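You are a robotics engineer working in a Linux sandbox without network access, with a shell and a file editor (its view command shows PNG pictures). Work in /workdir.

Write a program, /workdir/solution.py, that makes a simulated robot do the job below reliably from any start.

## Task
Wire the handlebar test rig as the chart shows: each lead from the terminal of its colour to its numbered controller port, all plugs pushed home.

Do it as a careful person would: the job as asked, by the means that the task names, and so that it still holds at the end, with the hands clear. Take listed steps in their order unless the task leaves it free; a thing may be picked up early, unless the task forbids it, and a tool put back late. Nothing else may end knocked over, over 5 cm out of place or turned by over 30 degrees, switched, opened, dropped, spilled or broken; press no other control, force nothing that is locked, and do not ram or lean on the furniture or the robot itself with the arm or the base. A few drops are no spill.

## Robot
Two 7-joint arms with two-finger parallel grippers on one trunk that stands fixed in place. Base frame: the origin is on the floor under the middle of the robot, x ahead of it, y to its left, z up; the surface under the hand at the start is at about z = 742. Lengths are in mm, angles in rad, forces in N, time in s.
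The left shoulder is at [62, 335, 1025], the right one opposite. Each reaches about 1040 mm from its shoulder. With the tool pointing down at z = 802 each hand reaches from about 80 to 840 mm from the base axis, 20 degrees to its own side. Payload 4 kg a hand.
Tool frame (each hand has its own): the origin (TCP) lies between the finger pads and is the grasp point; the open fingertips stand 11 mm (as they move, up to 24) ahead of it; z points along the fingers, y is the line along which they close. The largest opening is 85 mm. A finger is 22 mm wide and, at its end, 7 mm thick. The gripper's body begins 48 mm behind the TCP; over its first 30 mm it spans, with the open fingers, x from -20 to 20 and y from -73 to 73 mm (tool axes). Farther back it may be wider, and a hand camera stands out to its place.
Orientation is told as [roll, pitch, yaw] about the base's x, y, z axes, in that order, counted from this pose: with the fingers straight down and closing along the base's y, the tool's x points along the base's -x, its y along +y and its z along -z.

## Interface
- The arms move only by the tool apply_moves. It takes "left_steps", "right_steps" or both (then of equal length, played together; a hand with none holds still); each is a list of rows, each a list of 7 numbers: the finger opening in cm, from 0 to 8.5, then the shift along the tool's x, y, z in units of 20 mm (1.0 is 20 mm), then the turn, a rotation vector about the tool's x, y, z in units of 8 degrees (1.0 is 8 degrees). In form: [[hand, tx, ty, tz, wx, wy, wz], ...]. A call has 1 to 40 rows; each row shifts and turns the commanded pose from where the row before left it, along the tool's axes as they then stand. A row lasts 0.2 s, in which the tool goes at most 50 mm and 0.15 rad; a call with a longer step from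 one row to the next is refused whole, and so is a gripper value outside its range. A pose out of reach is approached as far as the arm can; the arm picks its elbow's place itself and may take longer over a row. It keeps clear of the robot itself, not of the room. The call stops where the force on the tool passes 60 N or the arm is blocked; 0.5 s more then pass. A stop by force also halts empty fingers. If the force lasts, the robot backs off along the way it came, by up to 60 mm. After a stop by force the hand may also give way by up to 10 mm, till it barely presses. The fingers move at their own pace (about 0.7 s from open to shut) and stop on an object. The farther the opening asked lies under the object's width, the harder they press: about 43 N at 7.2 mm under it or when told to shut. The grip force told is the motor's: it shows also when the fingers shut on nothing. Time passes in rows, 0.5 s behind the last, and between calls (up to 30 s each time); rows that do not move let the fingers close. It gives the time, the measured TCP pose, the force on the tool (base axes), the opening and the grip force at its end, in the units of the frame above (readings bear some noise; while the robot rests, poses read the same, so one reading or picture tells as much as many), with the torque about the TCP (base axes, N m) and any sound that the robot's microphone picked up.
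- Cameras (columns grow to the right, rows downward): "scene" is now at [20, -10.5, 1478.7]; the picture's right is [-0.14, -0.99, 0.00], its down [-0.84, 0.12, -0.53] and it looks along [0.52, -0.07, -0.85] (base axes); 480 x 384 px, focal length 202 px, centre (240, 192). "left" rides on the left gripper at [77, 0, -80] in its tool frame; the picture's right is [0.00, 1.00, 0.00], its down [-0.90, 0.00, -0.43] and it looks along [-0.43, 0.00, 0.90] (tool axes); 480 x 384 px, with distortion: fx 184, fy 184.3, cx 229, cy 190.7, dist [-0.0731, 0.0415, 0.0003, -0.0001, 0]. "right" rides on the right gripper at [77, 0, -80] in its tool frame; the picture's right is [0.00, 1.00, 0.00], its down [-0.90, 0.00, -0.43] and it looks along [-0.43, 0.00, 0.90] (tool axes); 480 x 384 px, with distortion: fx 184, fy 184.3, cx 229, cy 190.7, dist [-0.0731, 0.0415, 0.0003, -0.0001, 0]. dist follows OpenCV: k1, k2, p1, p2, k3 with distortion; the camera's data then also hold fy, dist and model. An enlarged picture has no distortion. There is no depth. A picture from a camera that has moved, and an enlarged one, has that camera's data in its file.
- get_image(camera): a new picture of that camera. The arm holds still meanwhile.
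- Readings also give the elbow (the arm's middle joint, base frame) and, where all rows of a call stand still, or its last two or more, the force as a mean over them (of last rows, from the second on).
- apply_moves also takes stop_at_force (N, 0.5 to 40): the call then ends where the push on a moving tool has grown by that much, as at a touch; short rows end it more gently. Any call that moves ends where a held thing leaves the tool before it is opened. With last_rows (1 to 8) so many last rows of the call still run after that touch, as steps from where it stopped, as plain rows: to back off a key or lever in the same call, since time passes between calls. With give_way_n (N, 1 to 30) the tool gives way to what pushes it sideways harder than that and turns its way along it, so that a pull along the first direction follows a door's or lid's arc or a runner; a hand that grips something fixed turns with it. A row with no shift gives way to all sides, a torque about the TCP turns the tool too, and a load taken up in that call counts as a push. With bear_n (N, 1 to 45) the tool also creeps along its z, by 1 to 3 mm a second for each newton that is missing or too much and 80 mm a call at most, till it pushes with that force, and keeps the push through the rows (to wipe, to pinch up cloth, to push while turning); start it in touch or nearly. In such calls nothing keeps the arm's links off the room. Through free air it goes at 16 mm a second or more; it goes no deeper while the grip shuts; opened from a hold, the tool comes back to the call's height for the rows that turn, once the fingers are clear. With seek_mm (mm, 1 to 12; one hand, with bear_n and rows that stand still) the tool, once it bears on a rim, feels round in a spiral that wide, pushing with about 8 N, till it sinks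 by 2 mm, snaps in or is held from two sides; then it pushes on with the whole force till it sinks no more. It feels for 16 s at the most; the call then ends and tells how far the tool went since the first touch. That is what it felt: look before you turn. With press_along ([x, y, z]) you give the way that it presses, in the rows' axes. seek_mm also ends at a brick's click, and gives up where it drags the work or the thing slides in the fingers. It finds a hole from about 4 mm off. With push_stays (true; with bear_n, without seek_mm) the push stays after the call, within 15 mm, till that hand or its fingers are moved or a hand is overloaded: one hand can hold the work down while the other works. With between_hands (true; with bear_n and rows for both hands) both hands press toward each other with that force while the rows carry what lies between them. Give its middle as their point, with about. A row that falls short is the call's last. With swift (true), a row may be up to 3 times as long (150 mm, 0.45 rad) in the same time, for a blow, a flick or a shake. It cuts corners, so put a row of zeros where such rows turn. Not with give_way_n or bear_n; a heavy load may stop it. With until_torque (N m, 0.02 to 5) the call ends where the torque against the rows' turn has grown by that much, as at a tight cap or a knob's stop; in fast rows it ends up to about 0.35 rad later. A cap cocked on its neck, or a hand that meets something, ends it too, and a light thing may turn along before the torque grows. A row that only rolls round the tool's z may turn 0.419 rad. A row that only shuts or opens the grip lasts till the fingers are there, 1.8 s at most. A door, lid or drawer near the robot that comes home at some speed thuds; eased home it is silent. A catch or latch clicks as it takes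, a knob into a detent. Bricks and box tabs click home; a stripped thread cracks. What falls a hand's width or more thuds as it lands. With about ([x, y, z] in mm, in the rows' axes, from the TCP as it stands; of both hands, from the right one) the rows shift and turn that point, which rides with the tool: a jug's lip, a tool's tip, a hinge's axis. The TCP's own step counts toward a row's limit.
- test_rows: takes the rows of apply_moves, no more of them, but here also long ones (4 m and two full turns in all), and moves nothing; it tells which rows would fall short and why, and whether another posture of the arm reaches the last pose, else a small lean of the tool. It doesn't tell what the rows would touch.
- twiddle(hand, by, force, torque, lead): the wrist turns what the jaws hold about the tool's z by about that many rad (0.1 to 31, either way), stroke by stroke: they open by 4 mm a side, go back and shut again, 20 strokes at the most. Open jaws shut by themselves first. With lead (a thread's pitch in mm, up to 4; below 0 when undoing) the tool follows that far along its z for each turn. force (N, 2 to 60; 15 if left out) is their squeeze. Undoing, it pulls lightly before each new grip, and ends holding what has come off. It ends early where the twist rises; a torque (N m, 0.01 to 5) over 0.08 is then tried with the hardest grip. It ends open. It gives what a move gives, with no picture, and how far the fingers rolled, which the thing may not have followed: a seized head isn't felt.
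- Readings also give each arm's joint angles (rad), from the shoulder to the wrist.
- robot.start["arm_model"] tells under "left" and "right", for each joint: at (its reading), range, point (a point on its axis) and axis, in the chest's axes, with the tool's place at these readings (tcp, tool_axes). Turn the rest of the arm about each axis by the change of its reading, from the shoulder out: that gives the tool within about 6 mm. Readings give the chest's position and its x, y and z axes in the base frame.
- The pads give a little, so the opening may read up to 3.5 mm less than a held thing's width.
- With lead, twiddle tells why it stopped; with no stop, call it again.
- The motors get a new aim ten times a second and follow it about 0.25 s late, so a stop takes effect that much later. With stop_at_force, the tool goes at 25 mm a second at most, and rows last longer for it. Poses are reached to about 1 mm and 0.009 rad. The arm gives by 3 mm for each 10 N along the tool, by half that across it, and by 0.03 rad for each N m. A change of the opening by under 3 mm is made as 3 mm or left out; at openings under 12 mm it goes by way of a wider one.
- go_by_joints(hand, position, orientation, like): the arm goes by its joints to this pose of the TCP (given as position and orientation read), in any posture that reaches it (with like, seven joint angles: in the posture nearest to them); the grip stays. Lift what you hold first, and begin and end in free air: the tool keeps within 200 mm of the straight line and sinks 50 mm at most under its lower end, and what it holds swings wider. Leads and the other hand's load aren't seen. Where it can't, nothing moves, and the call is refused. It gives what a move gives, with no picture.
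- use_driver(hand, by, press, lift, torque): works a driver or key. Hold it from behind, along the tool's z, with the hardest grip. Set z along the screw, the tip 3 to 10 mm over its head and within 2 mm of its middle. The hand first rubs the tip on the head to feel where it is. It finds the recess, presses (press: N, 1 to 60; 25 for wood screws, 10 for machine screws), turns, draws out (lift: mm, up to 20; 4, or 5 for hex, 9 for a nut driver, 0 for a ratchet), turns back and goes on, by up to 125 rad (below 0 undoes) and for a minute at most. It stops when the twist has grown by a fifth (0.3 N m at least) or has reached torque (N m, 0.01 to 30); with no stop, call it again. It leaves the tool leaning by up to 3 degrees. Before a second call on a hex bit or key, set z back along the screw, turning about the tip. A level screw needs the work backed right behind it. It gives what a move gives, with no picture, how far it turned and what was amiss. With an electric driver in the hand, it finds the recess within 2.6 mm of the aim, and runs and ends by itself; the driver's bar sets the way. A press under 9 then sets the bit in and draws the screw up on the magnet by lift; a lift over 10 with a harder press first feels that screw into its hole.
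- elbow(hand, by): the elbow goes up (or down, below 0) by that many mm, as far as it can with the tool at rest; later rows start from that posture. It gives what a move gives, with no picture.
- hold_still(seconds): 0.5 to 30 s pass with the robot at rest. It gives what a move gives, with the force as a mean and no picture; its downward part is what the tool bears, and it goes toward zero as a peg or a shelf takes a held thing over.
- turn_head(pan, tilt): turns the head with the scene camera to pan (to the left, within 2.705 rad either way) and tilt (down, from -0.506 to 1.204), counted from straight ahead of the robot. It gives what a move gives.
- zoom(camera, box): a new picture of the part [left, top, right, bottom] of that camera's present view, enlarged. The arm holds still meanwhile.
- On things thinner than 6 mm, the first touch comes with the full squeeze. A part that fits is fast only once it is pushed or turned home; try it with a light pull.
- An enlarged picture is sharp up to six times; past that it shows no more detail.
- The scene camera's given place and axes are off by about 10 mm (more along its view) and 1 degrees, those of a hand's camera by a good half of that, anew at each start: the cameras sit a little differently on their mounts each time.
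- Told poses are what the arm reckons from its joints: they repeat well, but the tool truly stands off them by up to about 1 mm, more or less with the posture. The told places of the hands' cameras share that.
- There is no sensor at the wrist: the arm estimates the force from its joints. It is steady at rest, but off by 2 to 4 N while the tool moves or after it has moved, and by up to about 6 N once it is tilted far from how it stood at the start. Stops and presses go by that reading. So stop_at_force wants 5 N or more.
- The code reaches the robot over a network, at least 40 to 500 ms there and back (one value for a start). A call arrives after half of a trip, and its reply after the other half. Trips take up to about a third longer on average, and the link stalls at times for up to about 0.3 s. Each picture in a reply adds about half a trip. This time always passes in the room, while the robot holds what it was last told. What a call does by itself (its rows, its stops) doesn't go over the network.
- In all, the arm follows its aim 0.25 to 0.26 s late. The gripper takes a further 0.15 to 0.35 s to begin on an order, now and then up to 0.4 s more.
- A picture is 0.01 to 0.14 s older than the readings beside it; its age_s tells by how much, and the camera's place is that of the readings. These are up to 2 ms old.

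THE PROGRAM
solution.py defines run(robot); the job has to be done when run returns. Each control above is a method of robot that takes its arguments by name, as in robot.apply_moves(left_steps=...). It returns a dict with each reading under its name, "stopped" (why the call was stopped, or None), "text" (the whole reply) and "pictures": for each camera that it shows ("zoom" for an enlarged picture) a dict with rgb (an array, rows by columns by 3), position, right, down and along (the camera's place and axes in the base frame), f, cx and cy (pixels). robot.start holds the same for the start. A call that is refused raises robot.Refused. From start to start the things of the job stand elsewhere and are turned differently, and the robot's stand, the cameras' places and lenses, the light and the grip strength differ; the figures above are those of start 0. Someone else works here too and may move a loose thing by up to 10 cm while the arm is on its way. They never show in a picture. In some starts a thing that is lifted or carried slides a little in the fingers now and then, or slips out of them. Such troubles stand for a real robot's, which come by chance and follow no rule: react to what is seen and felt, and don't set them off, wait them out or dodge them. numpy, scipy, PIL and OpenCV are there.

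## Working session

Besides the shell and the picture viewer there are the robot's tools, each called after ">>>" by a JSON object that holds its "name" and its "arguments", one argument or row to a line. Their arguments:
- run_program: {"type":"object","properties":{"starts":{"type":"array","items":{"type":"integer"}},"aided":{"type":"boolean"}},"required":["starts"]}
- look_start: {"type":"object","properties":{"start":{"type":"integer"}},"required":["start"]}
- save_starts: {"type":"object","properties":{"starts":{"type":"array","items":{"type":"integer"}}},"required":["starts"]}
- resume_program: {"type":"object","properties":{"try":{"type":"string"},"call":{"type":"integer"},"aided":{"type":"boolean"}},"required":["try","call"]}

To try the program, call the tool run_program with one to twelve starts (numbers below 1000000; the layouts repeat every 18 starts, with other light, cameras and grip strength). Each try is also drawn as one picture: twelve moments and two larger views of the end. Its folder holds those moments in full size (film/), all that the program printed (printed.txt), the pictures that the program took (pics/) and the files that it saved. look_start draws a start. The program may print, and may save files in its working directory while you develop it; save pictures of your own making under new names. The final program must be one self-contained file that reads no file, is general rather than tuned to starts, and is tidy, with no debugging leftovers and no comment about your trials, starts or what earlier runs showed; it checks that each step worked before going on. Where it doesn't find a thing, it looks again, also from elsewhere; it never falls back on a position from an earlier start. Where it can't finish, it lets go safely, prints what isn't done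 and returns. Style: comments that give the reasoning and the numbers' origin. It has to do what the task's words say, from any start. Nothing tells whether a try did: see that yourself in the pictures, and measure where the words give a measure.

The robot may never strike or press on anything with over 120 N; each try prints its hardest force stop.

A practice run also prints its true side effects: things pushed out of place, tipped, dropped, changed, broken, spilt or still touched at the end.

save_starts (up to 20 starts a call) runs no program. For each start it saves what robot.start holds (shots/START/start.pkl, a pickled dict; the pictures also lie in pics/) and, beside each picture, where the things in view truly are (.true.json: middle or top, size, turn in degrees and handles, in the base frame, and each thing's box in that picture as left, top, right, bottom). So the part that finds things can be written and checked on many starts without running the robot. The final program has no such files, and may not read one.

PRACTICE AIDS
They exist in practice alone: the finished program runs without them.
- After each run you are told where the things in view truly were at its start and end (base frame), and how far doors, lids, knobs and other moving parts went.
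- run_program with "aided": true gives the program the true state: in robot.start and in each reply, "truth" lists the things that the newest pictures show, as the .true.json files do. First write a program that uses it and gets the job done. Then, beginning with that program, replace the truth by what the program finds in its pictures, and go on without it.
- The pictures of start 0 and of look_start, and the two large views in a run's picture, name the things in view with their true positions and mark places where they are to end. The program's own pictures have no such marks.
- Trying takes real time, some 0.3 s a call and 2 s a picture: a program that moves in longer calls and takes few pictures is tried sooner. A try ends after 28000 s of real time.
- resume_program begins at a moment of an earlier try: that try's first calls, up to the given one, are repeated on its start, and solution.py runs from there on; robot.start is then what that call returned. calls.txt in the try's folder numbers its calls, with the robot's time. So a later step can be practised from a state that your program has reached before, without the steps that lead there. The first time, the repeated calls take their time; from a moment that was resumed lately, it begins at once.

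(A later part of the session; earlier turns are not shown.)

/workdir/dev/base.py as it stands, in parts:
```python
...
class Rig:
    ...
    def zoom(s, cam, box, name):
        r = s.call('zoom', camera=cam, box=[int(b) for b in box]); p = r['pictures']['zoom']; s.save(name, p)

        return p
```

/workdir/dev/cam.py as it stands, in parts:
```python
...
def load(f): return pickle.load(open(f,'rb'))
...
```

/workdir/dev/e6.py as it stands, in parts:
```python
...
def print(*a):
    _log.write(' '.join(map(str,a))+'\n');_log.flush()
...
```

```bash
cd /workdir && python3 - <<'E'
import glob,json,numpy as np
for p in sorted(glob.glob('runs/048_start1011/pics/*zoom.json')):
    pos=np.array(json.load(open(p))['position'])
    if 500<pos[0]<570 and 865<pos[2]<905 and -150<pos[1]<-100: print(p,pos)
E
awk '{printf "%s:%s:%s  ",$1,$2,substr($4,1,5)} END{print ""}' runs/048_start1011/calls.txt | tr -s ' ' '\n' | sed -n 195,250p | tr '\n' ' '; cat dev/snaps.py | head -30
```

```text
runs/048_start1011/pics/257_zoom.json [ 510.1 -125.6  882.4]
runs/048_start1011/pics/262_zoom.json [ 534.7 -124.5  884. ]
195:453.6:elbow 196:454.5:apply 197:455.3:apply 198:456.5:apply 199:459.1:apply 200:465.8:apply 201:468.1:apply 202:468.2:zoom 203:468.3:zoom 204:470.1:test_ 205:474.8:apply 206:474.9:zoom 207:476.1:apply 208:478.8:apply 209:480.6:apply 210:481.4:apply 211:482.8:apply 212:482.9:zoom 213:486.2:apply 214:494.9:apply 215:497.1:apply 216:499.1:apply 217:499.2:zoom 218:499.3:test_ 219:500.3:apply 220:502.1:apply 221:503.1:apply 222:503.1:zoom 223:504.0:apply 224:511.6:apply 225:512.4:apply 226:514.0:apply 227:516.7:apply 228:523.2:apply 229:526.3:apply 230:526.4:zoom 231:526.5:zoom 232:528.0:test_ 233:528.0:test_ 234:528.2:test_ 235:533.2:apply 236:533.3:zoom 237:535.0:apply 238:537.6:apply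 239:539.6:apply 240:540.4:apply 241:541.8:apply 242:542.0:zoom 243:545.3:apply 244:550.6:apply 245:564.2:apply 246:569.4:apply 247:571.7:apply 248:583.4:apply 249:596.2:apply 250:602.0:apply import re,glob,sys
import numpy as np
for R in sys.argv[1:]:
  allf=[];lat=[]
  for run in sorted(glob.glob('runs/%s_start*'%R)):
    out=[];prev=None;name=''
    for l in open(run+'/log.txt'):
        if m:=re.match(r'\[\d+\] === connect (\w+) (\w+) (\w)',l): name=m[1][0]+('T' if m[2]==m[1] else 'P'); prev=None
        if m:=re.match(r'\[\d+\]   push (\S+) (\S+) (\S+) (\S+) \[(.*?)\]',l):
            f=float(m[3]); fl=np.hypot(*map(float,m[5].split()))
            if m[4]=='snap' and prev: out.append('%s%d'%(name,prev[0])); allf.append(prev[0]); lat.append(prev[1])
            prev=(f,fl)
        if 'seek' in l: out.append('SEEK')
    print(run[5:].replace('start',''),' '.join(out))
  print(R,'mean',np.mean(allf).round(1),'p90',np.percentile(allf,90).round(1),'lat',np.mean(lat).round(1),np.percentile(lat,95).round(1))
```

```bash
cd /workdir && cmp solution.py runs/049_start1025/solution.py && cmp solution.py runs/048_start1008/solution.py && echo "same file as tried"; grep -h Setback runs/04[89]_start*/printed.txt | sed 's/.*lead: //' | sort | uniq -c; grep -l Setback runs/04[89]_start*/printed.txt | wc -l
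```

```text
same file as tried
      1 the fingers did not close on the plug.
      3 the hand was stopped on its way.
      3 the plug is not cleanly in the fingers.
      2 the plug sits badly in the fingers.
5
```

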